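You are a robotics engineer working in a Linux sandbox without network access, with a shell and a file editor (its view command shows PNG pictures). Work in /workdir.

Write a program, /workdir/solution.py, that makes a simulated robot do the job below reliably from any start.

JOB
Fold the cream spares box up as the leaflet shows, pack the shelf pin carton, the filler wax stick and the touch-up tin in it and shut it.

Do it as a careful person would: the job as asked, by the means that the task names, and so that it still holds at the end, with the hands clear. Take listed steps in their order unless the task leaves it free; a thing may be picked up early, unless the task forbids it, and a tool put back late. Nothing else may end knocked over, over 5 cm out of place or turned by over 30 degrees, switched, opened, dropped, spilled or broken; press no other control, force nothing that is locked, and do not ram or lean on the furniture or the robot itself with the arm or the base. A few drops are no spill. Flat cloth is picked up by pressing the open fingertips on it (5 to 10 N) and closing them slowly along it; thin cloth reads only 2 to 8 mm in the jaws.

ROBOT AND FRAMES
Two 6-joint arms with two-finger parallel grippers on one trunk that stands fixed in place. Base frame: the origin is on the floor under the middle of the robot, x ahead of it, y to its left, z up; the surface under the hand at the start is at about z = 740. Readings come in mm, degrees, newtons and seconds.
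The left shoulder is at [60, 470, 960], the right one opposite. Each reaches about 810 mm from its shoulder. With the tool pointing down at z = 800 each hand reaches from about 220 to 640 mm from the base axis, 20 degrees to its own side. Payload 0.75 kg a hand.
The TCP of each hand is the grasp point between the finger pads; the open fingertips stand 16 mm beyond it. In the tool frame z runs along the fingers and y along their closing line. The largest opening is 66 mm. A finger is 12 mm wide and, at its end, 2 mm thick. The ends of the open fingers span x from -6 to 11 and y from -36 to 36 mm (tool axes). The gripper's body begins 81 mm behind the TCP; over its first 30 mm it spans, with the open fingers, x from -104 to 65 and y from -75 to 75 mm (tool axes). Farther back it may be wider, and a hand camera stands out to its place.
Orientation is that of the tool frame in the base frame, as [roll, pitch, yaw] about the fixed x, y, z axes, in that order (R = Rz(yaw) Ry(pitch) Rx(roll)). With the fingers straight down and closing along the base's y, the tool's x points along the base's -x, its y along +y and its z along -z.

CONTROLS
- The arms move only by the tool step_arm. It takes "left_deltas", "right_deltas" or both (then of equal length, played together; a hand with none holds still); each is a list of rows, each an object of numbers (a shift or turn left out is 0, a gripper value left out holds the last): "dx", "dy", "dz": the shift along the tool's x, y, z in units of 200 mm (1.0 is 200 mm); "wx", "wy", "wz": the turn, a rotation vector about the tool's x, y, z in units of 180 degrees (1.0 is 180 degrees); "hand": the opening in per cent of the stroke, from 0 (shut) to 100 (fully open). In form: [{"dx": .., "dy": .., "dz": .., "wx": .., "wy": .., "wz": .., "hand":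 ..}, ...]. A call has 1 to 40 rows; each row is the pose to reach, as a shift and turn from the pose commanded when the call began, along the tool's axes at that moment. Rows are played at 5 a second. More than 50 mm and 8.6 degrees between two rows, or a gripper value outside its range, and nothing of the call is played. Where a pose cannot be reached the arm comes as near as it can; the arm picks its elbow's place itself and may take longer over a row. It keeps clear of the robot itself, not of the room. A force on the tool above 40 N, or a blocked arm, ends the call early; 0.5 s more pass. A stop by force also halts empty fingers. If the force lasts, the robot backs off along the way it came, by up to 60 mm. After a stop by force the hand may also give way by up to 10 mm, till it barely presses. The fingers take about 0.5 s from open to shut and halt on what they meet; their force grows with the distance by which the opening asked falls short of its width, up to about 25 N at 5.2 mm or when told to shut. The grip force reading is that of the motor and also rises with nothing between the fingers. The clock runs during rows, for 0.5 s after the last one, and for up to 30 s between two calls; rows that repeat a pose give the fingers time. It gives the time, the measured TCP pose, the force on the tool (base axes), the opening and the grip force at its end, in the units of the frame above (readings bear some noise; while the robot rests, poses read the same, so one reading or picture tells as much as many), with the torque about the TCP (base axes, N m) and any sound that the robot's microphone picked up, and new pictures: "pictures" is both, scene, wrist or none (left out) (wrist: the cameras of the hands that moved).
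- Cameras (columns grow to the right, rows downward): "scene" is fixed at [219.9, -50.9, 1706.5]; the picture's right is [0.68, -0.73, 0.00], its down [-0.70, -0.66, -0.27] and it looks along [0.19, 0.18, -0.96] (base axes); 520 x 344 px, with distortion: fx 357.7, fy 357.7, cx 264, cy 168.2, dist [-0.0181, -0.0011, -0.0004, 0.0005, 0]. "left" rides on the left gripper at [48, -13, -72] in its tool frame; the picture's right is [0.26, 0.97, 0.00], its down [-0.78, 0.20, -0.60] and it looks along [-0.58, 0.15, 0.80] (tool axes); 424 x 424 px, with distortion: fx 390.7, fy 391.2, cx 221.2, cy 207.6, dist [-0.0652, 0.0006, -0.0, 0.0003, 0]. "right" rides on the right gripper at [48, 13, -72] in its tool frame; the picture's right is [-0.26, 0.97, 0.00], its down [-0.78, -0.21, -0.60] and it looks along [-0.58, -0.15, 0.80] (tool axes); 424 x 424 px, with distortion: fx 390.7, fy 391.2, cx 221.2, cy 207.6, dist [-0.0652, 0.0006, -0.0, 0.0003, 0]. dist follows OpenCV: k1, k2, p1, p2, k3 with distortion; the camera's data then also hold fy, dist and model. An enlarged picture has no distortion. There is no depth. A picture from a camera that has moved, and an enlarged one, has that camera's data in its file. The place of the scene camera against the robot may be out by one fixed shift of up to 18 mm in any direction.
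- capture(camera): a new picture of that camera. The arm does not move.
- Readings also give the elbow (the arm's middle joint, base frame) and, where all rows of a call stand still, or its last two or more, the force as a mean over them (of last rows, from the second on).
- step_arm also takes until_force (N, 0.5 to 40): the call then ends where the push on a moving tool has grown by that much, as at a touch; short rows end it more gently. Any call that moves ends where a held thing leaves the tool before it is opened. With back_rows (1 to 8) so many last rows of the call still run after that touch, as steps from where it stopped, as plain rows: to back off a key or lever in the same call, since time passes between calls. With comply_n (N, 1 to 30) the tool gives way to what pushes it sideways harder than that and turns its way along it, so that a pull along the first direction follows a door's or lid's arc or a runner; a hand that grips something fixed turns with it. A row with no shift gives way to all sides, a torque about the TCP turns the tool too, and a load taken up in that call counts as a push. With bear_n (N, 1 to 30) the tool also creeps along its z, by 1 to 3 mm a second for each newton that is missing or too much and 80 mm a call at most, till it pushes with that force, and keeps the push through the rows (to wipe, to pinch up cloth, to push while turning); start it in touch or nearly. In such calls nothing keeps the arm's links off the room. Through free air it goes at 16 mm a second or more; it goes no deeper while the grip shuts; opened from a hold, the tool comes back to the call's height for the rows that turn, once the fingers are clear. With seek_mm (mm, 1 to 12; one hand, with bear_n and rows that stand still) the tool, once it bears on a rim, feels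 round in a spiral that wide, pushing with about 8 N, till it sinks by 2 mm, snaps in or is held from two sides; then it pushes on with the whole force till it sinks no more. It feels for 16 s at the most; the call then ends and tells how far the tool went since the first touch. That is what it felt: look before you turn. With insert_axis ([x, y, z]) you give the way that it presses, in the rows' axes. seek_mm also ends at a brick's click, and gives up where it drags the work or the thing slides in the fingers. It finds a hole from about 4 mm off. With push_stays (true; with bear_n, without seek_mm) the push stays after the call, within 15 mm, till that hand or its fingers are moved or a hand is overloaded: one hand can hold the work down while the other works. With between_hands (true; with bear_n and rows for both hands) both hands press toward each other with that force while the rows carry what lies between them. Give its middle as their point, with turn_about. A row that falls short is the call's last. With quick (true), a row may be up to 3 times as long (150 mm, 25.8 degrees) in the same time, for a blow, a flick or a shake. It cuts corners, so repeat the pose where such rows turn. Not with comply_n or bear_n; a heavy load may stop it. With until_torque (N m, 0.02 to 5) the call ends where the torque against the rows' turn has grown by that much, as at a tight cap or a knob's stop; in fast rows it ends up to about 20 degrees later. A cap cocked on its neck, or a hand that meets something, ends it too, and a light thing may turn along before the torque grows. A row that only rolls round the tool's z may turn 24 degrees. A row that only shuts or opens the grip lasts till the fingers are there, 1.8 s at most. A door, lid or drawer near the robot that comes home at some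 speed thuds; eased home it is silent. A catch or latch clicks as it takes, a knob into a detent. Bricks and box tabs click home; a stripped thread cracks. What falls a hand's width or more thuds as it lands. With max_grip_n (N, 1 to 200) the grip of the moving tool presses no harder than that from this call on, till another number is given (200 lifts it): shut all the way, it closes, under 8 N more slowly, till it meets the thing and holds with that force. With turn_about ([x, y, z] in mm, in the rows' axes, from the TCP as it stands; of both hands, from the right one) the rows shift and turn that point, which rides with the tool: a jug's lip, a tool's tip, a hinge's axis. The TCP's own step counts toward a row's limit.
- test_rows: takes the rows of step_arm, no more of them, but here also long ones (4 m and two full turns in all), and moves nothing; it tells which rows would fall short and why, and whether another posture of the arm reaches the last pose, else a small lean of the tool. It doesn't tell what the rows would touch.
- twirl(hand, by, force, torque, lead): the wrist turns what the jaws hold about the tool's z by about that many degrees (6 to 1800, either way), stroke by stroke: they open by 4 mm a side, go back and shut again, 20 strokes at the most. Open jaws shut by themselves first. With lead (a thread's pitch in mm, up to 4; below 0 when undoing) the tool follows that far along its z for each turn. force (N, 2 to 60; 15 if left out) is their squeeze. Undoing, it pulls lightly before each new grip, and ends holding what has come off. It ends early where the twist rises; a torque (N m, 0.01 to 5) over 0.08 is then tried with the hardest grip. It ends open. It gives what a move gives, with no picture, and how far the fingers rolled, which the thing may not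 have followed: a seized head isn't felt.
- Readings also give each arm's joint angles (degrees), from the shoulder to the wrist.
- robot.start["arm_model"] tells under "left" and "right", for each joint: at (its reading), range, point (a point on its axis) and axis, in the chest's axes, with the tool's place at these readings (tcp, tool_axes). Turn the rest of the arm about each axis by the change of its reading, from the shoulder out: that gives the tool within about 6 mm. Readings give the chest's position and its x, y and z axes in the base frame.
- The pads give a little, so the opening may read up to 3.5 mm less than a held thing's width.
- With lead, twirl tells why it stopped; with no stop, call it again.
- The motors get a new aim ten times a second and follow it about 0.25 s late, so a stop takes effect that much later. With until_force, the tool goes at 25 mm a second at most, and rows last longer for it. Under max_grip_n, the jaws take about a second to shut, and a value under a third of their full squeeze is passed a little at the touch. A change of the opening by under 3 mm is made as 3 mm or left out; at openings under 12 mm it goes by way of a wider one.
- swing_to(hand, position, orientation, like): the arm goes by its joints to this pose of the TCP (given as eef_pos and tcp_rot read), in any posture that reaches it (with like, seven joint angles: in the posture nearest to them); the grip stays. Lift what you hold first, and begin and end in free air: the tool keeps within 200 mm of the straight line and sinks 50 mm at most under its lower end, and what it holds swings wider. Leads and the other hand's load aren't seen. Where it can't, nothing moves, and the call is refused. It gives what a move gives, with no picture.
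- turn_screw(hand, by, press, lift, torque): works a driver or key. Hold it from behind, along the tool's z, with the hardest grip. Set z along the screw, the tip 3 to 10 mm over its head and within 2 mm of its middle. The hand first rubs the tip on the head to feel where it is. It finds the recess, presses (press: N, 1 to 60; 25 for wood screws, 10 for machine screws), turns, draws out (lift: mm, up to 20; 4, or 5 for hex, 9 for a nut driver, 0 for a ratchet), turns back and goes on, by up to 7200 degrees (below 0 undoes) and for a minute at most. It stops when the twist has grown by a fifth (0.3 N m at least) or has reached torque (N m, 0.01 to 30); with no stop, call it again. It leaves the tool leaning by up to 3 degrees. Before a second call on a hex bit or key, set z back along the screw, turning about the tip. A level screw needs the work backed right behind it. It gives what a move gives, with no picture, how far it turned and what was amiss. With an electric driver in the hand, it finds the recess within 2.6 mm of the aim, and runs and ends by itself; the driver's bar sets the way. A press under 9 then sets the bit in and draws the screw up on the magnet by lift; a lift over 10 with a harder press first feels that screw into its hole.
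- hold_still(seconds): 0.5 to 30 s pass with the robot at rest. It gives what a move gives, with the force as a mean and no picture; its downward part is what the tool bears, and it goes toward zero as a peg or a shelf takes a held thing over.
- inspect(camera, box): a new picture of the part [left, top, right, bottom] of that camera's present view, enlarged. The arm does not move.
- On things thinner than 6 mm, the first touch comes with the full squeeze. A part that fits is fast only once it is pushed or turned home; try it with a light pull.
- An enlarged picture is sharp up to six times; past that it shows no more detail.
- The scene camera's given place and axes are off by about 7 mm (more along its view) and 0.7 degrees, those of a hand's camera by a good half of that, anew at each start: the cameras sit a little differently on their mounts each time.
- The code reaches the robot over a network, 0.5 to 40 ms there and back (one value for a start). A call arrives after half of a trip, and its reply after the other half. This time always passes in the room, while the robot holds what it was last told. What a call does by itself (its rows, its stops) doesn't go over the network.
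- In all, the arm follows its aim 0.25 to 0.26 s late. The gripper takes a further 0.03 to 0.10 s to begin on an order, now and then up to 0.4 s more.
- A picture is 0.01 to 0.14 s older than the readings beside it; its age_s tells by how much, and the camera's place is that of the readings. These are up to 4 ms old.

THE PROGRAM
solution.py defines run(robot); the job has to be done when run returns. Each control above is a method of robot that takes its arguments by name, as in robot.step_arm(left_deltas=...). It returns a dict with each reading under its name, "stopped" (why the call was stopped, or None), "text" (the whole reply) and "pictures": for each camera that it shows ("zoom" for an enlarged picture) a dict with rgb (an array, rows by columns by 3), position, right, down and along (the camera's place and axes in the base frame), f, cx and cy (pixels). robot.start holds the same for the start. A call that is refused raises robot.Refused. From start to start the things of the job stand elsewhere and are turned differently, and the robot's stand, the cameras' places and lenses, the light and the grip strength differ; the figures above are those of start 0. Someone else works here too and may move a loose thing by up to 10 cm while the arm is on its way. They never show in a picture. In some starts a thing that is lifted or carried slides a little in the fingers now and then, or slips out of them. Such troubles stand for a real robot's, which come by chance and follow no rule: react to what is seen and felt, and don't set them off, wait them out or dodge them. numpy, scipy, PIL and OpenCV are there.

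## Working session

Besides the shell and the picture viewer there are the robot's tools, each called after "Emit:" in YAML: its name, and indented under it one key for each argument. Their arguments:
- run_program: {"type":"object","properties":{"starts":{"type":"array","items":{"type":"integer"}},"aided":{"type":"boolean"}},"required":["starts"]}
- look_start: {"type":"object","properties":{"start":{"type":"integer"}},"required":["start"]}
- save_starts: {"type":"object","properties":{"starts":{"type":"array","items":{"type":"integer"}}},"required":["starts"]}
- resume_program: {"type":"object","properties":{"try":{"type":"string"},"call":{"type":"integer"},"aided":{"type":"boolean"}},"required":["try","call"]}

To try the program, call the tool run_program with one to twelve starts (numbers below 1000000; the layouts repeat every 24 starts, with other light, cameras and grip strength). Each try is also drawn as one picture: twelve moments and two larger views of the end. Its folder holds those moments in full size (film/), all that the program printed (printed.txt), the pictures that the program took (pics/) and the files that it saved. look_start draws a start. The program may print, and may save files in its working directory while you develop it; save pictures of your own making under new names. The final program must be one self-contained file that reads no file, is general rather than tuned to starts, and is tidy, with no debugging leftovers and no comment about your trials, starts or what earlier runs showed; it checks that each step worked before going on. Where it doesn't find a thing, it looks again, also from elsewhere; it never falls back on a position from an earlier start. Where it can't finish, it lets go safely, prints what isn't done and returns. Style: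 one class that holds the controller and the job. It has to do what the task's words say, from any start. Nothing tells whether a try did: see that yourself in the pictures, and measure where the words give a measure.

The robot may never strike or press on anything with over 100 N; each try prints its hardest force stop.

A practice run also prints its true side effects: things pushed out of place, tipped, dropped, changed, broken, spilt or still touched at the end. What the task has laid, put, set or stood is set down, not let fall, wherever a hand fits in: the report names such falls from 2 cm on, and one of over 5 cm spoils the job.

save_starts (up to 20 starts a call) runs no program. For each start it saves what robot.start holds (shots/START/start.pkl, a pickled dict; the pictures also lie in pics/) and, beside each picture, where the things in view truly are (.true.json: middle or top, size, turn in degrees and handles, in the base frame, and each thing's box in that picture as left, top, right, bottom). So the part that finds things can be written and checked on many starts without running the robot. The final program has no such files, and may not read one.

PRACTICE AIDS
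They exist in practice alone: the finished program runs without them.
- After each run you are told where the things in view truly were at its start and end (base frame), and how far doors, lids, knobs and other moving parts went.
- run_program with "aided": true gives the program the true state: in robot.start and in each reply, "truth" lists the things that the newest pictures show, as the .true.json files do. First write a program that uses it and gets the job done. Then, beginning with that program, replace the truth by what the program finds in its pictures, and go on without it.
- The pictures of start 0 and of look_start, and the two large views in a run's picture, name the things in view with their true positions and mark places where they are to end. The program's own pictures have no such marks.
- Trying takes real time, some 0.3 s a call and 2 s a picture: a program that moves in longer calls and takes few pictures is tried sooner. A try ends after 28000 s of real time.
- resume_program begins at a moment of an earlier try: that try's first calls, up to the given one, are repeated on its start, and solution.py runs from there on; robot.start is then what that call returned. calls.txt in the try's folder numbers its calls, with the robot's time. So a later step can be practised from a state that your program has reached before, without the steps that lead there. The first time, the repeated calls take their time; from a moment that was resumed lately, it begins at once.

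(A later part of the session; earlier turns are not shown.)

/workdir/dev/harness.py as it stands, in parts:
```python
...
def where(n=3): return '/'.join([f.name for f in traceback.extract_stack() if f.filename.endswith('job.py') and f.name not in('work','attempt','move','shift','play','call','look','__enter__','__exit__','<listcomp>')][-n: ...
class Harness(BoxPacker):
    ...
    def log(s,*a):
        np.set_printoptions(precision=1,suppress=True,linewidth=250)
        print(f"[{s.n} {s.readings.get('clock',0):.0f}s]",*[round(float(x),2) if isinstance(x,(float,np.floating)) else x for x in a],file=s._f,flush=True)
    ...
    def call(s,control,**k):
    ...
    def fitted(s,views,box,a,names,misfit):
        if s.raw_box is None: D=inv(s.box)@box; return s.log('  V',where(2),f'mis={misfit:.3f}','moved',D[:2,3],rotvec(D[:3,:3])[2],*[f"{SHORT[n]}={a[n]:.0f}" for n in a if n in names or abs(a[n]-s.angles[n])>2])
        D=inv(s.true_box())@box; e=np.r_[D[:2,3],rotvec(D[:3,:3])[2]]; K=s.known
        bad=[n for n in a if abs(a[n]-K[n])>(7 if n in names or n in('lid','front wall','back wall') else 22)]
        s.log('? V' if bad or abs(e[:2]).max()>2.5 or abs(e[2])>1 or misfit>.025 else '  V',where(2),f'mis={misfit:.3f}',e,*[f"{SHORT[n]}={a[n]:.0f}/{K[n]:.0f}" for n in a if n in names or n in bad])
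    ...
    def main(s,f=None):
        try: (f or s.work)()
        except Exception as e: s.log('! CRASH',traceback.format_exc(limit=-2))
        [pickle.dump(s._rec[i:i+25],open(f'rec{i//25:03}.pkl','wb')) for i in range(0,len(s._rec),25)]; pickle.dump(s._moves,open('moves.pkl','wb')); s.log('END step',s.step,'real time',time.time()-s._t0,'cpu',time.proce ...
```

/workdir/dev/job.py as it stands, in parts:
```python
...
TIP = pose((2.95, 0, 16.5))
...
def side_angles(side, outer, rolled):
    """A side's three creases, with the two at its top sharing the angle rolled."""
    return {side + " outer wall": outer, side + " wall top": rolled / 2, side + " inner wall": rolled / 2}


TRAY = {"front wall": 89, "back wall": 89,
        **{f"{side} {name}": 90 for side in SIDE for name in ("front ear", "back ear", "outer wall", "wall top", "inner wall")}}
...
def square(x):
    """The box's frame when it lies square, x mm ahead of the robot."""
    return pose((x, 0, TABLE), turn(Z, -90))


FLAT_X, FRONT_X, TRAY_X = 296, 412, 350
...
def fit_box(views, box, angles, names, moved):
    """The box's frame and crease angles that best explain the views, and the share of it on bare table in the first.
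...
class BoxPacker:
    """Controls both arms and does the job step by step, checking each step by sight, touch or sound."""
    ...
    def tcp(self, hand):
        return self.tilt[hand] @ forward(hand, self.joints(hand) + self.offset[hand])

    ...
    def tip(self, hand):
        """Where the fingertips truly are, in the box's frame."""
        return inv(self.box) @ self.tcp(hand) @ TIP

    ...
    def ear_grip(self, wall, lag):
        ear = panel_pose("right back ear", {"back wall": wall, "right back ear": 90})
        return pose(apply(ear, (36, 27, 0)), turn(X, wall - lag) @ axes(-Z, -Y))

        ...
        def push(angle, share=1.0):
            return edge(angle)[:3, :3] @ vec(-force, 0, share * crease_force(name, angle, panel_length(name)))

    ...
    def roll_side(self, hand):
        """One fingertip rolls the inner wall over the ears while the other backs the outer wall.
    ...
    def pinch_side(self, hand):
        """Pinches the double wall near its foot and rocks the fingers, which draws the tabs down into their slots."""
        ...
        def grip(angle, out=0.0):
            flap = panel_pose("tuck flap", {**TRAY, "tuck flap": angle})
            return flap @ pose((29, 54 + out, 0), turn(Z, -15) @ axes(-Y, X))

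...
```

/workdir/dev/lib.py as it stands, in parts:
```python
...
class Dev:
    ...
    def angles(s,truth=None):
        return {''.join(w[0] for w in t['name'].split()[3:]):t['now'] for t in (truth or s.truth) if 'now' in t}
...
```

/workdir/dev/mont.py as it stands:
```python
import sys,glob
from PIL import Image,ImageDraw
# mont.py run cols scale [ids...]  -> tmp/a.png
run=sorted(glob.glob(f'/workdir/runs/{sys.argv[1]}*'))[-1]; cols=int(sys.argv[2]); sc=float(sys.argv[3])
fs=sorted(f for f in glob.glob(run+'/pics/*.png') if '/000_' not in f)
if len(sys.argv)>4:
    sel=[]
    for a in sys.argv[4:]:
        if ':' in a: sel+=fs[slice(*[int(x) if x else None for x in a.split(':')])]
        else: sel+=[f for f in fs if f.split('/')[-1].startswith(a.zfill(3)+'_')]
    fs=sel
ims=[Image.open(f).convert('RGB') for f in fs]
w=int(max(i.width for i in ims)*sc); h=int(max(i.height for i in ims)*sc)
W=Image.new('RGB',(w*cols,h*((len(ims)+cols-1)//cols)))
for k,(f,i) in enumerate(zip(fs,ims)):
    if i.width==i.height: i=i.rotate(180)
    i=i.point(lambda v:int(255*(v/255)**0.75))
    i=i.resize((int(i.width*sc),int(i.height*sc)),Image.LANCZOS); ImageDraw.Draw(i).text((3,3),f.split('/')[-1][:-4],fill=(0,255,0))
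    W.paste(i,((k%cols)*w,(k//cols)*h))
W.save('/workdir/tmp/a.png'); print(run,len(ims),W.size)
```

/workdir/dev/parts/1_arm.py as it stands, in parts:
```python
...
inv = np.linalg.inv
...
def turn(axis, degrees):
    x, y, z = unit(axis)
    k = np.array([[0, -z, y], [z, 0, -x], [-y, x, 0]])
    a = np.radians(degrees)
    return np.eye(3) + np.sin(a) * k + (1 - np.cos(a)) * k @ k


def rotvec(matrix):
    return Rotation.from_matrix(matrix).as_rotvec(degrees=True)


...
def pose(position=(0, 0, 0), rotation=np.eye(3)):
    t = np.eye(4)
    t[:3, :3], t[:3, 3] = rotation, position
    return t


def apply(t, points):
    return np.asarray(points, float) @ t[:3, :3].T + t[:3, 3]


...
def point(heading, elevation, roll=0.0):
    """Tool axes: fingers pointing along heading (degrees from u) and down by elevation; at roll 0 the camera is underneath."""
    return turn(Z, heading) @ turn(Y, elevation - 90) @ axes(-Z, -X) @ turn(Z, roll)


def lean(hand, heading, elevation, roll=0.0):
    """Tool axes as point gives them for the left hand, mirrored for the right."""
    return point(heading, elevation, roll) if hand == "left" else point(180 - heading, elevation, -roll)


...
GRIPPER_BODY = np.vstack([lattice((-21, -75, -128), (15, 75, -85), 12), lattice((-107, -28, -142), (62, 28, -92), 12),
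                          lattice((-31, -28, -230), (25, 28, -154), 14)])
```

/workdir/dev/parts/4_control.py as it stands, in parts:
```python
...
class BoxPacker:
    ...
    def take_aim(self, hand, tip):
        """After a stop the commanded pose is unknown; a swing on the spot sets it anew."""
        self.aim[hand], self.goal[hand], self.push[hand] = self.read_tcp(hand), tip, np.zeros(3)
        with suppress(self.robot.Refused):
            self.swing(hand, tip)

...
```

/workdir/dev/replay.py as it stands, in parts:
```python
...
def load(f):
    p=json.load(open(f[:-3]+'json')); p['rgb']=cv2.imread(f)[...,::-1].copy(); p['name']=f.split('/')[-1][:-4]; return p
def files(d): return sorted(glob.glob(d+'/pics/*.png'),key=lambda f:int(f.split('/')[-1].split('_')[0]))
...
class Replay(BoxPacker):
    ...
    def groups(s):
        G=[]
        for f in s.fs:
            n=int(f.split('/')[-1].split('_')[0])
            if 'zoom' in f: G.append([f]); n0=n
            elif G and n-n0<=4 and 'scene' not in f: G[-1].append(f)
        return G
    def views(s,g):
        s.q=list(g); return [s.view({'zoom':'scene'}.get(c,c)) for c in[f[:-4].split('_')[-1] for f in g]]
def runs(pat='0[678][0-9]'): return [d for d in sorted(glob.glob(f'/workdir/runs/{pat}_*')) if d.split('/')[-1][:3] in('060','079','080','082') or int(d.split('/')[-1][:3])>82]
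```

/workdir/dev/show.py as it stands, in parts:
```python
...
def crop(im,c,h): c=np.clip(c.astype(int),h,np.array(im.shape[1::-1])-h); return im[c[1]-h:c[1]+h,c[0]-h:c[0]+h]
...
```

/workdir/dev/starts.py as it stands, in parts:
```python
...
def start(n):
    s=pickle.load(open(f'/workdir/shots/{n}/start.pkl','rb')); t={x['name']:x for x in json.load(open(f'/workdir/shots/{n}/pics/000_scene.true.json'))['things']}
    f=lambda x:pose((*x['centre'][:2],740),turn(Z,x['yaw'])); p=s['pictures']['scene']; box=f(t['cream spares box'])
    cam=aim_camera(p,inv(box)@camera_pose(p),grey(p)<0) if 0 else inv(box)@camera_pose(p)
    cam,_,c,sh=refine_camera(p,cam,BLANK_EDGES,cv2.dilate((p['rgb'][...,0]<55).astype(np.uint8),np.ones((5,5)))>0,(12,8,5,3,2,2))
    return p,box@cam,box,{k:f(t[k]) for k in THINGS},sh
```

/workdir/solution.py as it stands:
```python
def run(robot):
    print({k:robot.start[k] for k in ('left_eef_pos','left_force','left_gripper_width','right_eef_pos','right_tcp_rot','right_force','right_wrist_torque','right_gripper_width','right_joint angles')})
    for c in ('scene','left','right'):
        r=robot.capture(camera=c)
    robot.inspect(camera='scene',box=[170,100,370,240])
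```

```bash
cd /workdir && cat > dev/res_2421.py <<'EOF'
import sys; sys.path.insert(0,'/workdir/dev')
from harness import *
class H(Harness):
    def move(s,h,*w,grip=None,push=None,**k):
        n={'roll_side':8,'pinch_side':1}.get(where(1))
        if len(w)>5 and n:
            for i in range(0,len(w),n): super().move(h,*w[i:i+n],grip=grip[i:i+n] if np.ndim(grip) else grip,push=None if push is None else push[i:i+n],**k)
        else: super().move(h,*w,grip=grip,push=push,**k)
    def play(s,*a,**k):
        try: super().play(*a,**k)
        finally: s.log('      R',s.tip('right')[:3,3],s.box[:3,:3].T@s.readings['right_force'],10*np.array(s.readings['right_wrist_torque']),'box',s.raw_box[:3,3],s.btilt,'clicks',s.clicks)
    def go(s):
        c=pickle.load(open('/workdir/runs/082_start2421/cal.pkl','rb')); s.__dict__.update(c)
        s.call('capture',camera='scene'); s.box=pose((356,3,740),turn(Z,-93)); s.angles.update(s.known); s.clicks=0
        s.grip={'left':0.,'right':0.}; s.take_aim('left',s.tcp('left')@TIP); s.goal['right']=s.tcp('right')@TIP; s.gauge=np.eye(4)
        s.roll_side('left'); s.call('capture',camera='left'); s.call('capture',camera='right')
        try: s.pinch_side('left')
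        finally: s.call('capture',camera='scene')
def run(robot):
    h=H(robot); h.main(h.go)
EOF
cp dev/res_2421.py solution.py; cd dev; cat > t_roll.py <<'EOF'
from replay import *
np.set_printoptions(precision=1,suppress=True,linewidth=220)
s=Replay('/workdir/runs/082_start2419'); G={int(g[0].split('/')[-1].split('_')[0]):g for g in s.groups()}
a={**s.angles,**TRAY,**side_angles('right',0,0)}; b=square(TRAY_X)
for n,names,moved in((675,('right outer wall',),0),(687,(),0),(699,('right inner wall',),0),(708,('right outer wall','right inner wall'),0),(709,('right outer wall','right inner wall'),1)):
    b2,a2,m=fit_box(s.views(G[n]),b,a,names,moved); print(n,b2[:2,3],round(rotvec(b2[:3,:3])[2],1),round(m,3),[round(a2[k]) for k in names])
    if m<.05: b,a=b2,a2
EOF
python3 t_roll.py
```

```text
675 [358.  -2.] -93.8 0.003 [0]
687 [356.5  -1.4] -92.8 0.008 []
699 [357.   -2.4] -92.8 0.01 [23]
708 [357.1  -0.4] -92.8 0.145 [118, 77]
709 [359.9  56.5] -92.6 0.115 [20, 12]
```

Emit:
resume_program:
  try: "082_start2421"
  call: 545
  aided: true

```text
start 2421: the program crashed; ended at 813 s after 0 calls; force stops 0; side effects: sp box right back ear is still touched; picture: runs/084_start2421/film.png
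truly, at the start (base frame, mm): cream spares box middle [298.0, 11.0, 741.0], turned -67.0 degrees; shelf pin carton middle [244.0, 342.0, 749.0], turned -59.0 degrees; cream spares box inside top [301.0, 13.0, 743.0], turned -67.0 degrees; filler wax stick middle [484.0, 272.0, 748.0], turned 101.0 degrees; touch-up tin middle [423.0, -237.0, 750.0], turned -69.0 degrees; cream spares box right outer wall middle [346.0, -103.0, 741.0], turned to -0.0 degrees (shut 90.0, open 0.0); cream spares box right back ear middle [418.0, -62.0, 741.0], turned to 0.0 degrees (shut 90.0, open 0.0); cream spares box back wall middle [376.0, 44.0, 741.0], turned to -0.0 degrees (shut 90.0, open 0.0); cream spares box right wall top middle [359.0, -135.0, 741.0], turned to 0.0 degrees (shut 90.0, open 0.0); cream spares box right front ear middle [265.0, -126.0, 741.0], turned to -0.0 degrees (shut 90.0, open 0.0); cream spares box right inner wall middle [371.0, -165.0, 741.0], turned to 0.0 degrees (shut 90.0, open 0.0); cream spares box front wall middle [220.0, -21.0, 741.0], turned to 0.0 degrees (shut 90.0, open 0.0); cream spares box right lid wing middle [493.0, -20.0, 741.0], turned to 0.0 degrees (shut 90.0, open 0.0); cream spares box lid middle [452.0, 76.0, 741.0], turned to -0.0 degrees (shut 90.0, open 0.0); cream spares box left back ear middle [331.0, 148.0, 741.0], turned to 0.0 degrees (shut 90.0, open 0.0); cream spares box left outer wall middle [250.0, 125.0, 741.0], turned to -0.0 degrees (shut 90.0, open 0.0)
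truly, at the end (base frame, mm): cream spares box middle [356.0, 3.0, 742.0], turned -93.0 degrees; shelf pin carton middle [244.0, 342.0, 749.0], turned -59.0 degrees; cream spares box inside top [360.0, 2.0, 743.0], turned -93.0 degrees; filler wax stick middle [490.0, 343.0, 748.0], turned 74.0 degrees; touch-up tin middle [411.0, -340.0, 750.0], turned 102.0 degrees; cream spares box right back ear middle [383.0, -89.0, 771.0], turned to 89.8 degrees (shut 90.0, open 0.0); cream spares box right front ear middle [318.0, -82.0, 773.0], turned to 98.5 degrees (shut 90.0, open 0.0); cream spares box right outer wall middle [350.0, -121.0, 742.0], turned to 0.5 degrees (shut 90.0, open 0.0); cream spares box left inner wall middle [363.0, 148.0, 823.0], turned to 12.1 degrees (shut 90.0, open 0.0); cream spares box right wall top middle [349.0, -155.0, 742.0], turned to 0.2 degrees (shut 90.0, open 0.0); cream spares box right lid wing middle [409.0, -104.0, 855.0], turned to 0.0 degrees (shut 90.0, open 0.0); cream spares box left wall top middle [362.0, 136.0, 792.0], turned to 6.2 degrees (shut 90.0, open 0.0); cream spares box back wall middle [411.0, 0.0, 772.0], turned to 88.2 degrees (shut 90.0, open 0.0); cream spares box right inner wall middle [347.0, -188.0, 742.0], turned to -0.0 degrees (shut 90.0, open 0.0); cream spares box front wall middle [299.0, 5.0, 772.0], turned to 83.8 degrees (shut 90.0, open 0.0); cream spares box left outer wall middle [361.0, 115.0, 765.0], turned to 51.0 degrees (shut 90.0, open 0.0)
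truly, parts that move: cream spares box right outer wall turns from 90 (shut) to 0 (open) degrees: -0 at the start, -0 to 0.5 on the way, 0.5 at the end; cream spares box right back ear turns from 90 (shut) to 0 (open) degrees: 0 at the start, 0 to 89.8 on the way, 89.8 at the end; cream spares box back wall turns from 90 (shut) to 0 (open) degrees: -0 at the start, -0 to 88.2 on the way, 88.2 at the end; cream spares box right wall top turns from 90 (shut) to 0 (open) degrees: 0 at the start, 0 to 0.2 on the way, 0.2 at the end; cream spares box right front ear turns from 90 (shut) to 0 (open) degrees: -0 at the start, -0 to 98.5 on the way, 98.5 at the end; cream spares box right inner wall turns from 90 (shut) to 0 (open) degrees: 0 at the start, 0 to 0 on the way, -0 at the end; cream spares box front wall turns from 90 (shut) to 0 (open) degrees: 0 at the start, 0 to 83.8 on the way, 83.8 at the end; cream spares box right lid wing turns from 90 (shut) to 0 (open) degrees: 0 at the start, 0 to 0 on the way, 0 at the end
Traceback (most recent call last):
  File "solution.py", line 20, in run
    h=H(robot); h.main(h.go)
  File "/workdir/dev/harness.py", line 19, in __init__
    s.__dict__.update(pickle.load(open(fs[-1],'rb'))); s.resumed=fs[-1]; s.log('resumed',fs[-1],key)
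                                       ~~^^^^
IndexError: list index out of range
```

```bash
cd /workdir && cut -c1-190 runs/084_*/log.txt | head -70
```

```text
(no output)
```

```bash
cd /workdir; sed -i 's/^            s.__dict__.update(pickle.load(open(fs\[-1\]/            if fs: s.__dict__.update(pickle.load(open(fs[-1]/' dev/harness.py && grep -n "if fs" dev/harness.py | cut -c1-80
```

```text
19:            if fs: s.__dict__.update(pickle.load(open(fs[-1],'rb'))); s.resum
```

Emit:
resume_program:
  try: "082_start2421"
  call: 545
  aided: true

```text
start 2421: the program ran to its end; ended at 813 s after 3 calls; force stops 0; side effects: sp box right back ear is still touched; picture: runs/085_start2421/film.png
truly, at the start (base frame, mm): cream spares box middle [298.0, 11.0, 741.0], turned -67.0 degrees; shelf pin carton middle [244.0, 342.0, 749.0], turned -59.0 degrees; cream spares box inside top [301.0, 13.0, 743.0], turned -67.0 degrees; filler wax stick middle [484.0, 272.0, 748.0], turned 101.0 degrees; touch-up tin middle [423.0, -237.0, 750.0], turned -69.0 degrees; cream spares box right outer wall middle [346.0, -103.0, 741.0], turned to -0.0 degrees (shut 90.0, open 0.0); cream spares box right back ear middle [418.0, -62.0, 741.0], turned to 0.0 degrees (shut 90.0, open 0.0); cream spares box back wall middle [376.0, 44.0, 741.0], turned to -0.0 degrees (shut 90.0, open 0.0); cream spares box right wall top middle [359.0, -135.0, 741.0], turned to 0.0 degrees (shut 90.0, open 0.0); cream spares box right front ear middle [265.0, -126.0, 741.0], turned to -0.0 degrees (shut 90.0, open 0.0); cream spares box right inner wall middle [371.0, -165.0, 741.0], turned to 0.0 degrees (shut 90.0, open 0.0); cream spares box front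 wall middle [220.0, -21.0, 741.0], turned to 0.0 degrees (shut 90.0, open 0.0); cream spares box right lid wing middle [493.0, -20.0, 741.0], turned to 0.0 degrees (shut 90.0, open 0.0); cream spares box lid middle [452.0, 76.0, 741.0], turned to -0.0 degrees (shut 90.0, open 0.0); cream spares box left back ear middle [331.0, 148.0, 741.0], turned to 0.0 degrees (shut 90.0, open 0.0); cream spares box left outer wall middle [250.0, 125.0, 741.0], turned to -0.0 degrees (shut 90.0, open 0.0)
truly, at the end (base frame, mm): cream spares box middle [356.0, 3.0, 742.0], turned -93.0 degrees; shelf pin carton middle [244.0, 342.0, 749.0], turned -59.0 degrees; cream spares box inside top [360.0, 2.0, 743.0], turned -93.0 degrees; filler wax stick middle [490.0, 343.0, 748.0], turned 74.0 degrees; touch-up tin middle [411.0, -340.0, 750.0], turned 102.0 degrees; cream spares box right back ear middle [383.0, -89.0, 771.0], turned to 89.7 degrees (shut 90.0, open 0.0); cream spares box right front ear middle [318.0, -82.0, 773.0], turned to 98.5 degrees (shut 90.0, open 0.0); cream spares box right outer wall middle [350.0, -121.0, 742.0], turned to 0.5 degrees (shut 90.0, open 0.0); cream spares box left inner wall middle [363.0, 148.0, 823.0], turned to 12.1 degrees (shut 90.0, open 0.0); cream spares box right wall top middle [349.0, -155.0, 742.0], turned to 0.2 degrees (shut 90.0, open 0.0); cream spares box right lid wing middle [409.0, -104.0, 855.0], turned to 0.0 degrees (shut 90.0, open 0.0); cream spares box left wall top middle [362.0, 136.0, 792.0], turned to 6.2 degrees (shut 90.0, open 0.0); cream spares box back wall middle [411.0, 0.0, 772.0], turned to 88.3 degrees (shut 90.0, open 0.0); cream spares box right inner wall middle [347.0, -188.0, 742.0], turned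 to -0.0 degrees (shut 90.0, open 0.0); cream spares box front wall middle [299.0, 5.0, 772.0], turned to 83.8 degrees (shut 90.0, open 0.0); cream spares box left outer wall middle [361.0, 115.0, 765.0], turned to 51.0 degrees (shut 90.0, open 0.0)
truly, parts that move: cream spares box right outer wall turns from 90 (shut) to 0 (open) degrees: -0 at the start, -0 to 0.5 on the way, 0.5 at the end; cream spares box right back ear turns from 90 (shut) to 0 (open) degrees: 0 at the start, 0 to 89.8 on the way, 89.7 at the end; cream spares box back wall turns from 90 (shut) to 0 (open) degrees: -0 at the start, -0 to 88.3 on the way, 88.3 at the end; cream spares box right wall top turns from 90 (shut) to 0 (open) degrees: 0 at the start, 0 to 0.2 on the way, 0.2 at the end; cream spares box right front ear turns from 90 (shut) to 0 (open) degrees: -0 at the start, -0 to 98.5 on the way, 98.5 at the end; cream spares box right inner wall turns from 90 (shut) to 0 (open) degrees: 0 at the start, 0 to 0 on the way, -0 at the end; cream spares box front wall turns from 90 (shut) to 0 (open) degrees: 0 at the start, 0 to 83.8 on the way, 83.8 at the end; cream spares box right lid wing turns from 90 (shut) to 0 (open) degrees: 0 at the start, 0 to 0 on the way, 0 at the end
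```

```bash
cd /workdir && cut -c1-190 runs/085_*/log.txt | head -70
```

```text
[3 813s] ! CRASH Traceback (most recent call last):
  File "/workdir/dev/job.py", line 997, in locate
    self.fitted(views, box, angles, names, misfit)  # DEV
    ~~~~~~~~~~~^^^^^^^^^^^^^^^^^^^^^^^^^^^^^^^^^^^
  File "/workdir/dev/harness.py", line 78, in fitted
    bad=[n for n in a if abs(a[n]-K[n])>(7 if n in names or n in('lid','front wall','back wall') else 22)]
                                  ~^^^
KeyError: 'lid'

[3 813s] END step 0 real time 4.6 cpu 2.53
```

```bash
cd /workdir && sed -i 's/; K=s.known$/; K={**a,**s.known}/' dev/harness.py && grep -n "K={" dev/harness.py | cut -c1-40
```

```text
77:        D=inv(s.true_box())@box; e=np
```

Emit:
resume_program:
  try: "082_start2421"
  call: 545
  aided: true

```text
start 2421: the program ran to its end; ended at 849 s after 26 calls; force stops 0; side effects: sp box is still touched; sp box right back ear is still touched; sp box right front ear is still touched; picture: runs/086_start2421/film.png
truly, at the start (base frame, mm): cream spares box middle [298.0, 11.0, 741.0], turned -67.0 degrees; shelf pin carton middle [244.0, 342.0, 749.0], turned -59.0 degrees; cream spares box inside top [301.0, 13.0, 743.0], turned -67.0 degrees; filler wax stick middle [484.0, 272.0, 748.0], turned 101.0 degrees; touch-up tin middle [423.0, -237.0, 750.0], turned -69.0 degrees; cream spares box right outer wall middle [346.0, -103.0, 741.0], turned to -0.0 degrees (shut 90.0, open 0.0); cream spares box right back ear middle [418.0, -62.0, 741.0], turned to 0.0 degrees (shut 90.0, open 0.0); cream spares box back wall middle [376.0, 44.0, 741.0], turned to -0.0 degrees (shut 90.0, open 0.0); cream spares box right wall top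 middle [359.0, -135.0, 741.0], turned to 0.0 degrees (shut 90.0, open 0.0); cream spares box right front ear middle [265.0, -126.0, 741.0], turned to -0.0 degrees (shut 90.0, open 0.0); cream spares box right inner wall middle [371.0, -165.0, 741.0], turned to 0.0 degrees (shut 90.0, open 0.0); cream spares box front wall middle [220.0, -21.0, 741.0], turned to 0.0 degrees (shut 90.0, open 0.0); cream spares box right lid wing middle [493.0, -20.0, 741.0], turned to 0.0 degrees (shut 90.0, open 0.0); cream spares box lid middle [452.0, 76.0, 741.0], turned to -0.0 degrees (shut 90.0, open 0.0); cream spares box left back ear middle [331.0, 148.0, 741.0], turned to 0.0 degrees (shut 90.0, open 0.0); cream spares box left outer wall middle [250.0, 125.0, 741.0], turned to -0.0 degrees (shut 90.0, open 0.0)
truly, at the end (base frame, mm): cream spares box middle [355.0, 2.0, 741.0], turned -92.0 degrees; shelf pin carton middle [244.0, 342.0, 749.0], turned -59.0 degrees; cream spares box inside top [359.0, 2.0, 743.0], turned -92.0 degrees; filler wax stick middle [490.0, 343.0, 748.0], turned 74.0 degrees; touch-up tin middle [411.0, -340.0, 750.0], turned 102.0 degrees; cream spares box left outer wall middle [358.0, 96.0, 772.0], turned to 89.6 degrees (shut 90.0, open 0.0); cream spares box left inner wall middle [358.0, 89.0, 774.0], turned to 99.7 degrees (shut 90.0, open 0.0); cream spares box right back ear middle [381.0, -89.0, 770.0], turned to 90.1 degrees (shut 90.0, open 0.0); cream spares box left front ear middle [326.0, 93.0, 772.0], turned to 89.5 degrees (shut 90.0, open 0.0); cream spares box left back ear middle [388.0, 91.0, 770.0], turned to 89.7 degrees (shut 90.0, open 0.0); cream spares box left wall top middle [358.0, 92.0, 803.0], turned to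 79.5 degrees (shut 90.0, open 0.0); cream spares box right front ear middle [320.0, -83.0, 772.0], turned to 98.4 degrees (shut 90.0, open 0.0); cream spares box right outer wall middle [350.0, -122.0, 742.0], turned to 0.4 degrees (shut 90.0, open 0.0); cream spares box right wall top middle [349.0, -156.0, 742.0], turned to 0.2 degrees (shut 90.0, open 0.0); cream spares box right lid wing middle [404.0, -104.0, 855.0], turned to 0.0 degrees (shut 90.0, open 0.0); cream spares box back wall middle [408.0, 0.0, 772.0], turned to 90.5 degrees (shut 90.0, open 0.0)
truly, parts that move: cream spares box right outer wall turns from 90 (shut) to 0 (open) degrees: -0 at the start, -0 to 0.5 on the way, 0.4 at the end; cream spares box right back ear turns from 90 (shut) to 0 (open) degrees: 0 at the start, 0 to 90.3 on the way, 90.1 at the end; cream spares box back wall turns from 90 (shut) to 0 (open) degrees: -0 at the start, -0 to 90.5 on the way, 90.5 at the end; cream spares box right wall top turns from 90 (shut) to 0 (open) degrees: 0 at the start, 0 to 0.2 on the way, 0.2 at the end; cream spares box right front ear turns from 90 (shut) to 0 (open) degrees: -0 at the start, -0 to 98.5 on the way, 98.4 at the end; cream spares box right inner wall turns from 90 (shut) to 0 (open) degrees: 0 at the start, 0 to 0 on the way, -0 at the end; cream spares box front wall turns from 90 (shut) to 0 (open) degrees: 0 at the start, 0 to 84.5 on the way, 84.5 at the end; cream spares box right lid wing turns from 90 (shut) to 0 (open) degrees: 0 at the start, 0 to 0 on the way, 0 at the end
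```

```bash
cd /workdir && cut -c1-170 runs/086_*/log.txt | head -70
```

```text
[3 813s]   V roll_side/locate mis=0.007 [-0.4 -1.5 -0.3] LO=48/51 LI=16/12
[4 822s]  . roll_side/hover/travel l [-218.3   -7.4   73.4] e [0.4 0.6 0.3] F [ 3  6 -2] w 0.0
[4 822s]       R [90.4 21.7 31.3] [-0.4  0.8 13.3] [ 0.4 -2.4  0.1] box [356.    2.6 740. ] 0 clicks 0
[5 824s]  . roll_side l [-181.8  -10.4   72.9] e [ 1.8 -2.4 -0.2] F [-3 -5  0] w 53.8 LO=58
[5 824s]       R [90.4 21.6 31.3] [ 0.6  0.  13. ] [ 0.1 -2.7 -0.5] box [356.    2.6 740. ] 0 clicks 0
[6 826s]  . roll_side l [-100.2   -7.8   90.6] e [-2.3  0.2 -2.4] F [-8 -5  1] w 53.8 LI=22 LT=16 LO=91 LFE=102 LBE=103
[6 826s]       R [90.4 21.6 31.2] [ 0.1  1.5 12.5] [ 0.2 -2.3  0.1] box [355.7   2.3 740. ] 0 clicks 0
[7 828s]  . roll_side l [-79.3  -7.2  72.8] e [-0.8  0.8 -0.9] F [-6 -3  3] w 53.8 LI=28 LT=48
[7 828s]       R [90.4 21.6 31.1] [-0.1 -0.  11.9] [-0.9 -2.7 -0.2] box [355.   2. 740.] 0 clicks 0
[8 831s]  . roll_side l [-71.1  -7.4  56.2] e [ 0.8  0.7 -0.5] F [-3 -2  4] w 50.8 LT=72
[8 831s]       R [90.4 21.5 31.1] [-0.8  0.4 11.7] [ 0.3 -2.2 -0.1] box [355.   2. 740.] 0 clicks 0
[9 833s]  . roll_side l [-73.7  -8.3  39.2] e [-1.2  0.3 -1.8] F [-4 -3  4] w 44.9 LI=43 LT=83 LFE=97
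[9 833s]       R [90.3 21.5 30.9] [-0.4  0.2 11.7] [-0.2 -2.7  0.3] box [355.    2.1 740. ] 0 clicks 0
[10 835s]  . roll_side l [-78.8  -9.2  25.2] e [-0.9 -0.2 -2.2] F [-4 -2  4] w 35.3 LI=58 LT=92 LO=89 LFE=90 LBE=92
[10 835s]       R [90.3 21.5 30.9] [-0.4  0.9 11.4] [-0.5 -2.3 -0.2] box [355.    2.1 740. ] 0 clicks 0
[11 836s]  . roll_side l [-79.8  -9.3  24.2] e [-1.  -0.3 -1.7] F [-4 -3  3] w 31.4 LI=62
[11 836s]       R [90.3 21.4 30.9] [-0.2  1.4 11.9] [-0.4 -2.6  0.1] box [355.    2.1 740. ] 0 clicks 0
[14 838s]  . pinch_side l [-77.8  -4.8   7.5] e [-0.1  0.2 -1.5] F [-1 -1  3] w 32.0 LI=65
[14 838s]       R [90.3 21.4 30.8] [-0.6  1.  11.6] [-0.2 -2.7 -0.3] box [355.    2.1 740. ] 0 clicks 0
[15 839s]  . pinch_side l [-88.1  -5.5   8.1] e [ 1.6 -0.5 -0.9] F [ 8  5 -4] w 8.9 LI=110 LT=70 BW=90
[15 839s]       R [91.1 21.  30.3] [-0.7 -0.4 11.9] [-0.5 -2.4 -0.9] box [355.    1.4 740. ] 0 clicks 0
[17 842s]  . pinch_side l [-88.8  -5.6   7.2] e [ 0.9 -0.6 -1.8] F [8 3 5] w 8.9
[17 842s]       R [90.3 20.6 30.3] [-0.2  0.8 11.6] [-0.1 -2.4 -0.8] box [354.8   2.  740. ] 0 clicks 0
[18 842s]  . pinch_side l [-88.9  -5.4   7. ] e [ 0.8 -0.4 -2. ] F [-2 -2 16] w 8.6 LI=108 LT=72
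[18 842s]       R [90.2 20.6 30.3] [-0.1  1.9  9.6] [ 0.  -2.7 -0.9] box [354.8   2.3 740. ] 0 clicks 0
[19 843s]  . pinch_side l [-89.2  -5.5   7.1] e [ 0.5 -0.5 -1.9] F [-1 -1 14] w 8.2 LI=106 LT=74
[19 843s]       R [90.2 20.6 30.3] [-0.3  1.5 11.1] [-0.4 -2.8 -0.2] box [354.8   2.3 740. ] 0 clicks 0
[20 844s]  . pinch_side l [-89.2  -5.5   7. ] e [ 0.5 -0.5 -2. ] F [-3 -1 15] w 8.2 LI=105 LT=76
[20 844s]       R [90.2 20.6 30.3] [-1.1  0.4 10.8] [-0.3 -2.5 -0.3] box [354.8   2.3 740. ] 0 clicks 0
[21 845s]  . pinch_side l [-89.4  -5.5   6.7] e [ 0.3 -0.5 -2.3] F [-4 -3 17] w 8.2
[21 845s]       R [90.2 20.5 30.3] [ 0.7  1.6 11.4] [-0.1 -2.9 -0.4] box [354.8   2.3 740. ] 0 clicks 0
[22 846s]  . pinch_side l [-89.4  -5.6   6.7] e [ 0.3 -0.6 -2.3] F [-4 -2 16] w 8.6 LI=102 LT=78
[22 846s]       R [90.3 20.5 30.2] [-1.1  0.2 10.8] [-0.5 -2.6 -0.5] box [354.8   2.3 740. ] 0 clicks 0
[23 846s] ! text: pinch_side ['heard: click, click']
[23 846s]  . pinch_side l [-89.4  -5.7   6.5] e [ 0.3 -0.7 -2.5] F [-4 -2 14] w 8.9 LI=101 LT=80
[23 846s]       R [90.2 20.5 30.2] [-0.3  0.5 10.3] [-0.3 -2.6 -0.1] box [354.8   2.3 740. ] 0 clicks 2
[24 848s]  . pinch_side l [-89.4  -5.7   6.6] e [ 0.3 -0.7 -2.4] F [-3 -2  2] w 8.9
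[24 848s]       R [90.2 20.4 30.2] [-0.1 -0.5 11.5] [ 0.1 -3.   0.1] box [354.8   2.3 740. ] 0 clicks 2
[25 849s]  . pinch_side l [-89.9  -5.5   6.7] e [-0.2 -0.5 -2.3] F [0 1 1] w 23.8
[25 849s]       R [90.2 20.4 30.2] [ 0.3 -0.4 12.6] [-0.3 -1.2 -0.2] box [354.8   2.  740. ] 0 clicks 2
[26 849s] END step 0 real time 68.77 cpu 2.45
```

```bash
cd /workdir && cat > solution.py <<'EOF'
def run(robot):
    f=open('log.txt','w')
    K=('left_eef_pos','left_force','left_gripper_width','right_eef_pos','right_force','right_wrist_torque','right_gripper_width')
    print([robot.start[k] for k in K],[l for l in robot.start['text'].split('\n') if 'heard' in l or 'stop' in l],file=f)
    for c in ('scene','left','right'):
        r=robot.capture(camera=c)
    for i in range(3):
        r=robot.hold_still(seconds=.5); print([r[k] for k in K],r['stopped'],file=f)
EOF
```

```text
(no output)
```

Emit:
resume_program:
  try: "082_start2421"
  call: 554

```text
start 2421: the program ran to its end; ended at 843 s after 6 calls; force stops 0; side effects: sp box right back ear is still touched; sp box left side is still touched; sp box left inner is still touched; picture: runs/087_start2421/film.png
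truly, at the start (base frame, mm): cream spares box middle [298.0, 11.0, 741.0], turned -67.0 degrees; shelf pin carton middle [244.0, 342.0, 749.0], turned -59.0 degrees; cream spares box inside top [301.0, 13.0, 743.0], turned -67.0 degrees; filler wax stick middle [484.0, 272.0, 748.0], turned 101.0 degrees; touch-up tin middle [423.0, -237.0, 750.0], turned -69.0 degrees; cream spares box right outer wall middle [346.0, -103.0, 741.0], turned to -0.0 degrees (shut 90.0, open 0.0); cream spares box right back ear middle [418.0, -62.0, 741.0], turned to 0.0 degrees (shut 90.0, open 0.0); cream spares box back wall middle [376.0, 44.0, 741.0], turned to -0.0 degrees (shut 90.0, open 0.0); cream spares box right wall top middle [359.0, -135.0, 741.0], turned to 0.0 degrees (shut 90.0, open 0.0); cream spares box right front ear middle [265.0, -126.0, 741.0], turned to -0.0 degrees (shut 90.0, open 0.0); cream spares box right inner wall middle [371.0, -165.0, 741.0], turned to 0.0 degrees (shut 90.0, open 0.0); cream spares box front wall middle [220.0, -21.0, 741.0], turned to 0.0 degrees (shut 90.0, open 0.0); cream spares box right lid wing middle [493.0, -20.0, 741.0], turned to 0.0 degrees (shut 90.0, open 0.0); cream spares box lid middle [452.0, 76.0, 741.0], turned to -0.0 degrees (shut 90.0, open 0.0); cream spares box left back ear middle [331.0, 148.0, 741.0], turned to 0.0 degrees (shut 90.0, open 0.0); cream spares box left outer wall middle [250.0, 125.0, 741.0], turned to -0.0 degrees (shut 90.0, open 0.0)
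truly, at the end (base frame, mm): cream spares box middle [354.0, -2.0, 742.0], turned -91.0 degrees; cream spares box inside top [358.0, -2.0, 743.0], turned -91.0 degrees; filler wax stick middle [490.0, 343.0, 748.0], turned 74.0 degrees; touch-up tin middle [411.0, -340.0, 750.0], turned 102.0 degrees; cream spares box left outer wall middle [356.0, 91.0, 772.0], turned to 90.4 degrees (shut 90.0, open 0.0); cream spares box left inner wall middle [356.0, 84.0, 773.0], turned to 98.1 degrees (shut 90.0, open 0.0); cream spares box right back ear middle [382.0, -92.0, 771.0], turned to 91.8 degrees (shut 90.0, open 0.0); cream spares box left wall top middle [356.0, 87.0, 803.0], turned to 82.4 degrees (shut 90.0, open 0.0); cream spares box right front ear middle [320.0, -88.0, 772.0], turned to 98.6 degrees (shut 90.0, open 0.0); cream spares box right outer wall middle [352.0, -126.0, 742.0], turned to 0.8 degrees (shut 90.0, open 0.0); cream spares box right wall top middle [351.0, -160.0, 742.0], turned to 0.2 degrees (shut 90.0, open 0.0); cream spares box right lid wing middle [405.0, -108.0, 856.0], turned to 0.0 degrees (shut 90.0, open 0.0); cream spares box back wall middle [408.0, -3.0, 772.0], turned to 90.6 degrees (shut 90.0, open 0.0); cream spares box front wall middle [298.0, -1.0, 772.0], turned to 85.4 degrees (shut 90.0, open 0.0); cream spares box right inner wall middle [351.0, -193.0, 743.0], turned to -0.0 degrees (shut 90.0, open 0.0); cream spares box left lid wing middle [409.0, 101.0, 856.0], turned to 0.0 degrees (shut 90.0, open 0.0)
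truly, parts that move: cream spares box right outer wall turns from 90 (shut) to 0 (open) degrees: -0 at the start, -0 to 0.8 on the way, 0.8 at the end; cream spares box right back ear turns from 90 (shut) to 0 (open) degrees: 0 at the start, 0 to 92.2 on the way, 91.8 at the end; cream spares box back wall turns from 90 (shut) to 0 (open) degrees: -0 at the start, -0 to 90.6 on the way, 90.6 at the end; cream spares box right wall top turns from 90 (shut) to 0 (open) degrees: 0 at the start, 0 to 0.2 on the way, 0.2 at the end; cream spares box right front ear turns from 90 (shut) to 0 (open) degrees: -0 at the start, -0 to 98.9 on the way, 98.6 at the end; cream spares box right inner wall turns from 90 (shut) to 0 (open) degrees: 0 at the start, 0 to 0 on the way, -0 at the end; cream spares box front wall turns from 90 (shut) to 0 (open) degrees: 0 at the start, 0 to 85.4 on the way, 85.4 at the end; cream spares box right lid wing turns from 90 (shut) to 0 (open) degrees: 0 at the start, 0 to 0 on the way, 0 at the end
```

```bash
cd /workdir && cp dev/final_080.py solution.py; cat runs/087_*/log.txt; python3 dev/mont.py 087 3 0.9
```

```text
[[348.6, 85.5, 762.0], [-2.3, 5.1, 17.1], 8.6, [362.2, -83.2, 783.8], [1.5, 0.3, 10.6], [-0.02, 0.17, -0.11], 1.7] []
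[[346.3, 82.2, 760.5], [2.3, -5.0, -0.6], 8.6, [362.9, -85.3, 783.5], [-1.1, -1.5, 0.5], [0.08, 0.11, -0.01], 1.7] None
[[346.4, 82.3, 760.5], [2.7, -5.3, -0.8], 8.6, [362.9, -85.3, 783.6], [0.5, -1.7, -0.4], [0.08, 0.1, -0.04], 1.7] None
[[346.5, 82.3, 760.5], [2.9, -4.1, -1.1], 8.6, [362.9, -85.3, 783.6], [0.0, -1.6, 0.4], [0.1, 0.14, -0.03], 1.7] None
/workdir/runs/087_start2421 3 (1404, 381)
```

View /workdir/tmp/a.png

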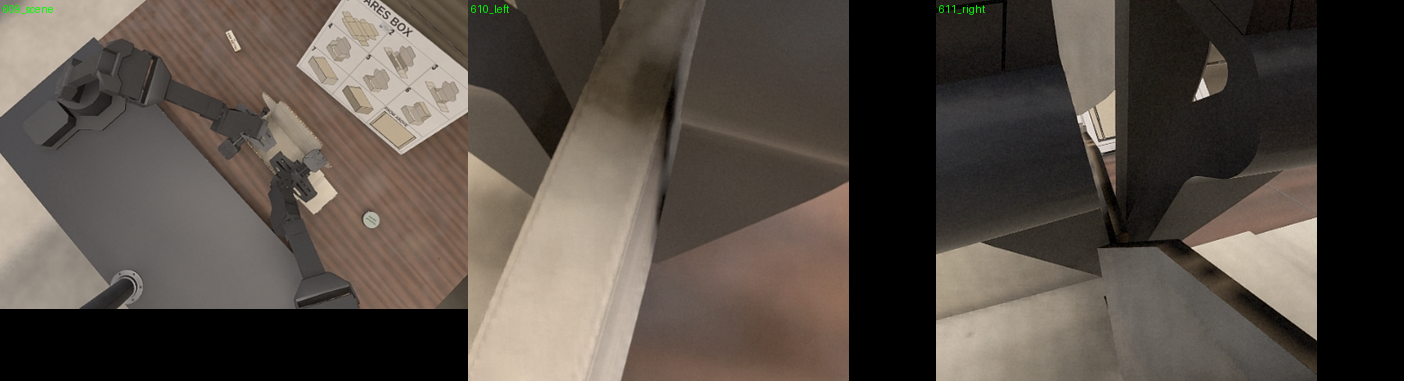

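```bash
cd /workdir && sed -n '200,215p' dev/parts/1_arm.py; python3 - <<'EOF'
import sys; sys.path.insert(0,'dev')
from job import *
np.set_printoptions(precision=0,suppress=True)
R=apply(BoxPacker.ear_grip(None,88,54)@inv(TIP),GRIPPER_BODY)
for rock in(-4,0,5):
    L=apply(pose((-89.7,-5,9),turn(X,10)@lean('left',0,90+rock,90))@inv(TIP),GRIPPER_BODY)
    d,i=cKDTree(R).query(L); k=d.argmin(); print(rock,d[k].round(1),L[k],R[i[k]])
L=apply(pose((-88,-22,64.5),turn(X,10)@lean('left',15,90))@inv(TIP),GRIPPER_BODY); print(cKDTree(R).query(L)[0].min())
from PIL import Image
i=Image.open('runs/087_start2421/pics/609_scene.png').crop((220,90,380,250)).resize((640,640),Image.BICUBIC).point(lambda v:int(255*(v/255)**0.6)); i.save('tmp/a.png')
EOF
```

```text
GRIPPER_BODY = np.vstack([lattice((-21, -75, -128), (15, 75, -85), 12), lattice((-107, -28, -142), (62, 28, -92), 12),
                          lattice((-31, -28, -230), (25, 28, -154), 14)])


-4 37.0 [-22. -47. 110.] [ 15. -48. 107.]
0 29.6 [-15. -40. 139.] [ 15. -40. 138.]
5 17.3 [ -2. -29. 144.] [ 15. -30. 145.]
8.275430647552465
```

View /workdir/tmp/a.png

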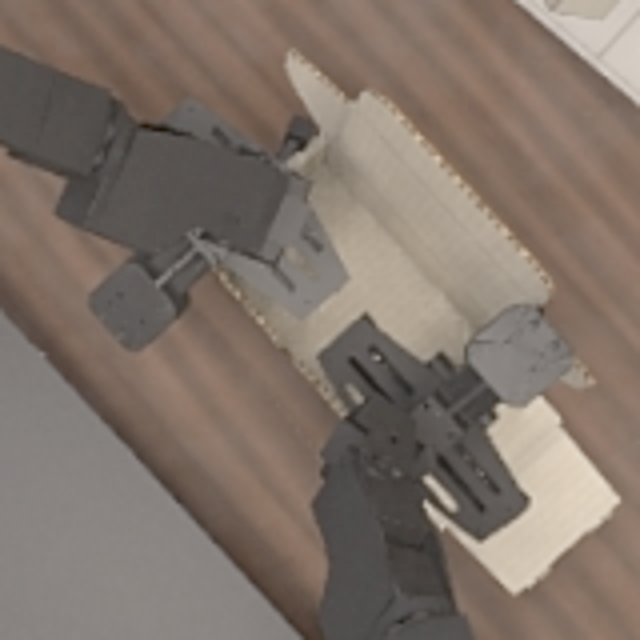

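```bash
cd /workdir; cd dev && cat > t_wide.py <<'EOF'
from replay import *
for d in runs(sys.argv[1]):
    fs=files(d); N=[(int(f.split('/')[-1].split('_')[0]),f[:-4].split('_')[-1],f) for f in fs]; G=[]
    for n,c,f in N:
        if c=='zoom': G.append([(n,c,f)])
        elif G and n-G[-1][-1][0]<=2: G[-1].append((n,c,f))
    o=[]
    for a,b in zip(G,G[1:]):
        if b[0][0]-a[-1][0]<=1 and [x[1] for x in a]==[x[1] for x in b]:
            fa,fb=[json.load(open(g[0][2][:-3]+'json'))['f'] for g in(a,b)]
            if .5<fb/fa<.9 and (len(a)>1 or a[0][0]>300): o.append((a[0][0],''.join(x[1][0] for x in a)))
    if o: print(d[14:],o,'of',N[-1][0])
EOF
python3 t_wide.py '0[678][0-9]'; cat ed.py; cat dry.py | head -60
```

```text
079_start283 [(934, 'zr'), (961, 'zr'), (989, 'zr'), (1016, 'zr'), (1044, 'zr')] of 1064
080_start1206 [(686, 'z')] of 918
080_start1214 [(736, 'z')] of 989
082_start2411 [(791, 'z')] of 959
082_start2417 [(744, 'z')] of 944
082_start2419 [(708, 'z'), (726, 'zlr'), (741, 'zr')] of 1121
082_start2422 [(708, 'z')] of 1109
import os
def P(f): return f if os.path.exists(f) else f'/workdir/dev/parts/{f}.py'
def sub(f,a,b):
    f=P(f); s=open(f).read(); assert s.count(a)==1,(f,a,s.count(a)); open(f,'w').write(s.replace(a,b))
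def cut(f,a,b,new):
    f=P(f); s=open(f).read(); i=s.index(a); j=s.index(b,i) if b else len(s); open(f,'w').write(s[:i]+new+s[j:])
"""Dry run without the simulator: clearance and reach along every move."""
import os,sys,json,glob,traceback
from clear import *
from harness import where
class R:
    class Refused(Exception): pass
class Dry(BoxPacker):
    def __init__(s,n,limit):
        import pickle; r=R(); r.start=pickle.load(open(f'/workdir/shots/{n}/start.pkl','rb')); super().__init__(r); s.limit=limit
        t={x['name']:x for x in json.load(open(f'/workdir/shots/{n}/pics/000_scene.true.json'))['things']}
        f=lambda x:pose((*x['centre'][:2],740),turn(Z,x['yaw'])); s.box=f(t['cream spares box']); s.things={k:f(t[k]) for k in THINGS}; s.far=apply(s.box,BLANK_EDGES[:,0])[:,0].max()+40; s.out={}; s.on=False; s.held=0
    def check(s,goal,grip):
        if not s.on: return
        for k,v in clearances({h:inv(s.box)@goal[h] for h in SIDE},{h:int(grip[h]/6)*6 for h in SIDE},s.angles,s.box,s.limit).items():
            d=s.out.setdefault(where(),{}); d[k]=min(v,d.get(k,99))
    def swing(s,h,tip):
        a,b=solve(h,s.goal[h]@inv(TIP)),solve(h,tip@inv(TIP))
        for k in np.linspace(0,1,9): s.check({**s.goal,h:forward(h,a+k*(b-a))@TIP},s.grip)
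        s.goal[h]=tip
    def play(s,paths,**k):
        N=max(map(len,paths.values()))
        for i in sorted({*range(1,N,2),N-1}):
            for h,p in paths.items(): s.goal[h],s.push[h],s.grip[h]=p[min(i,len(p)-1)]
            s.check(s.goal,s.grip)
    def tcp(s,h): return s.goal[h]@inv(TIP)
    def opening(s,h): return s.held
    def wait(s,t): pass
    def survey(s):
        for h in SIDE: s.park(h)
        s.on=True; s.tint['scene']=1
    def locate(s,*n): pass
    def find_thing(s,n): s.held=THINGS[n][0][1]
    def has_stayed(s,n,h): s.held=THINGS[n][0][1]; return True
    def free_spots(s,p): return p
    def pinch(s,h,n): s.shift(h,grip=0)
    def is_packed(s,n): return norm(s.thing(n)[:2,3])<80
    def is_tucked_in(s,a=60): return s.angles['lid']>70
    def carry(s,n,h,a,o,e): s.plans=getattr(s,'plans',[])+[f"{n.split()[-1]}>{(s.box@e)[:2,3].round().astype(int).tolist() if abs(e[0,3])>99 else h[0]}"]; super().carry(n,h,a,o,e)
    def pry(s,h,n,*a): super().pry(h,n,*a); s.angles[n]=20
    def sweep(s,h,n,*a):
        super().sweep(h,n,*a); s.angles.update({h+' outer wall':50} if 'inner' in n else {n:88,'left front ear':-19,'right front ear':-19} if n=='front wall' else {n:100 if 'front' in n else 90})
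    def crease_back_wall(s): super().crease_back_wall(); s.angles['back wall']=int(os.environ.get('BW',44))
    def roll_side(s,h):
        if os.environ.get('SPRUNG'): s.withdraw(h); s.angles.update(side_angles(h,52,106))
        super().roll_side(h)
    def move(s,h,*w,**k):
        if len(w)>2 and where(1)=='roll_side': s.angles.update(side_angles(h,90,180))
        super().move(h,*w,**k)
    def pinch_side(s,h): s.held=9; super().pinch_side(h); s.clicks+=2
    def crease_tuck(s): super().crease_tuck(); s.angles['tuck flap']=64
    def crease_wing(s,h): s.angles[h+' lid wing']=90; super().crease_wing(h)
    def is_bent(s,n,a):
        if n=='lid' and a<70: s.angles.update({'lid':90,'tuck flap':90})
        return s.angles[n]>a
    def steps(s): return super().steps()
if __name__=='__main__':
    only=sys.argv[2] if len(sys.argv)>2 else ''
    for n in eval(sys.argv[1]):
        d=Dry(n,int(sys.argv[3]) if len(sys.argv)>3 else 5)
        if only:
```

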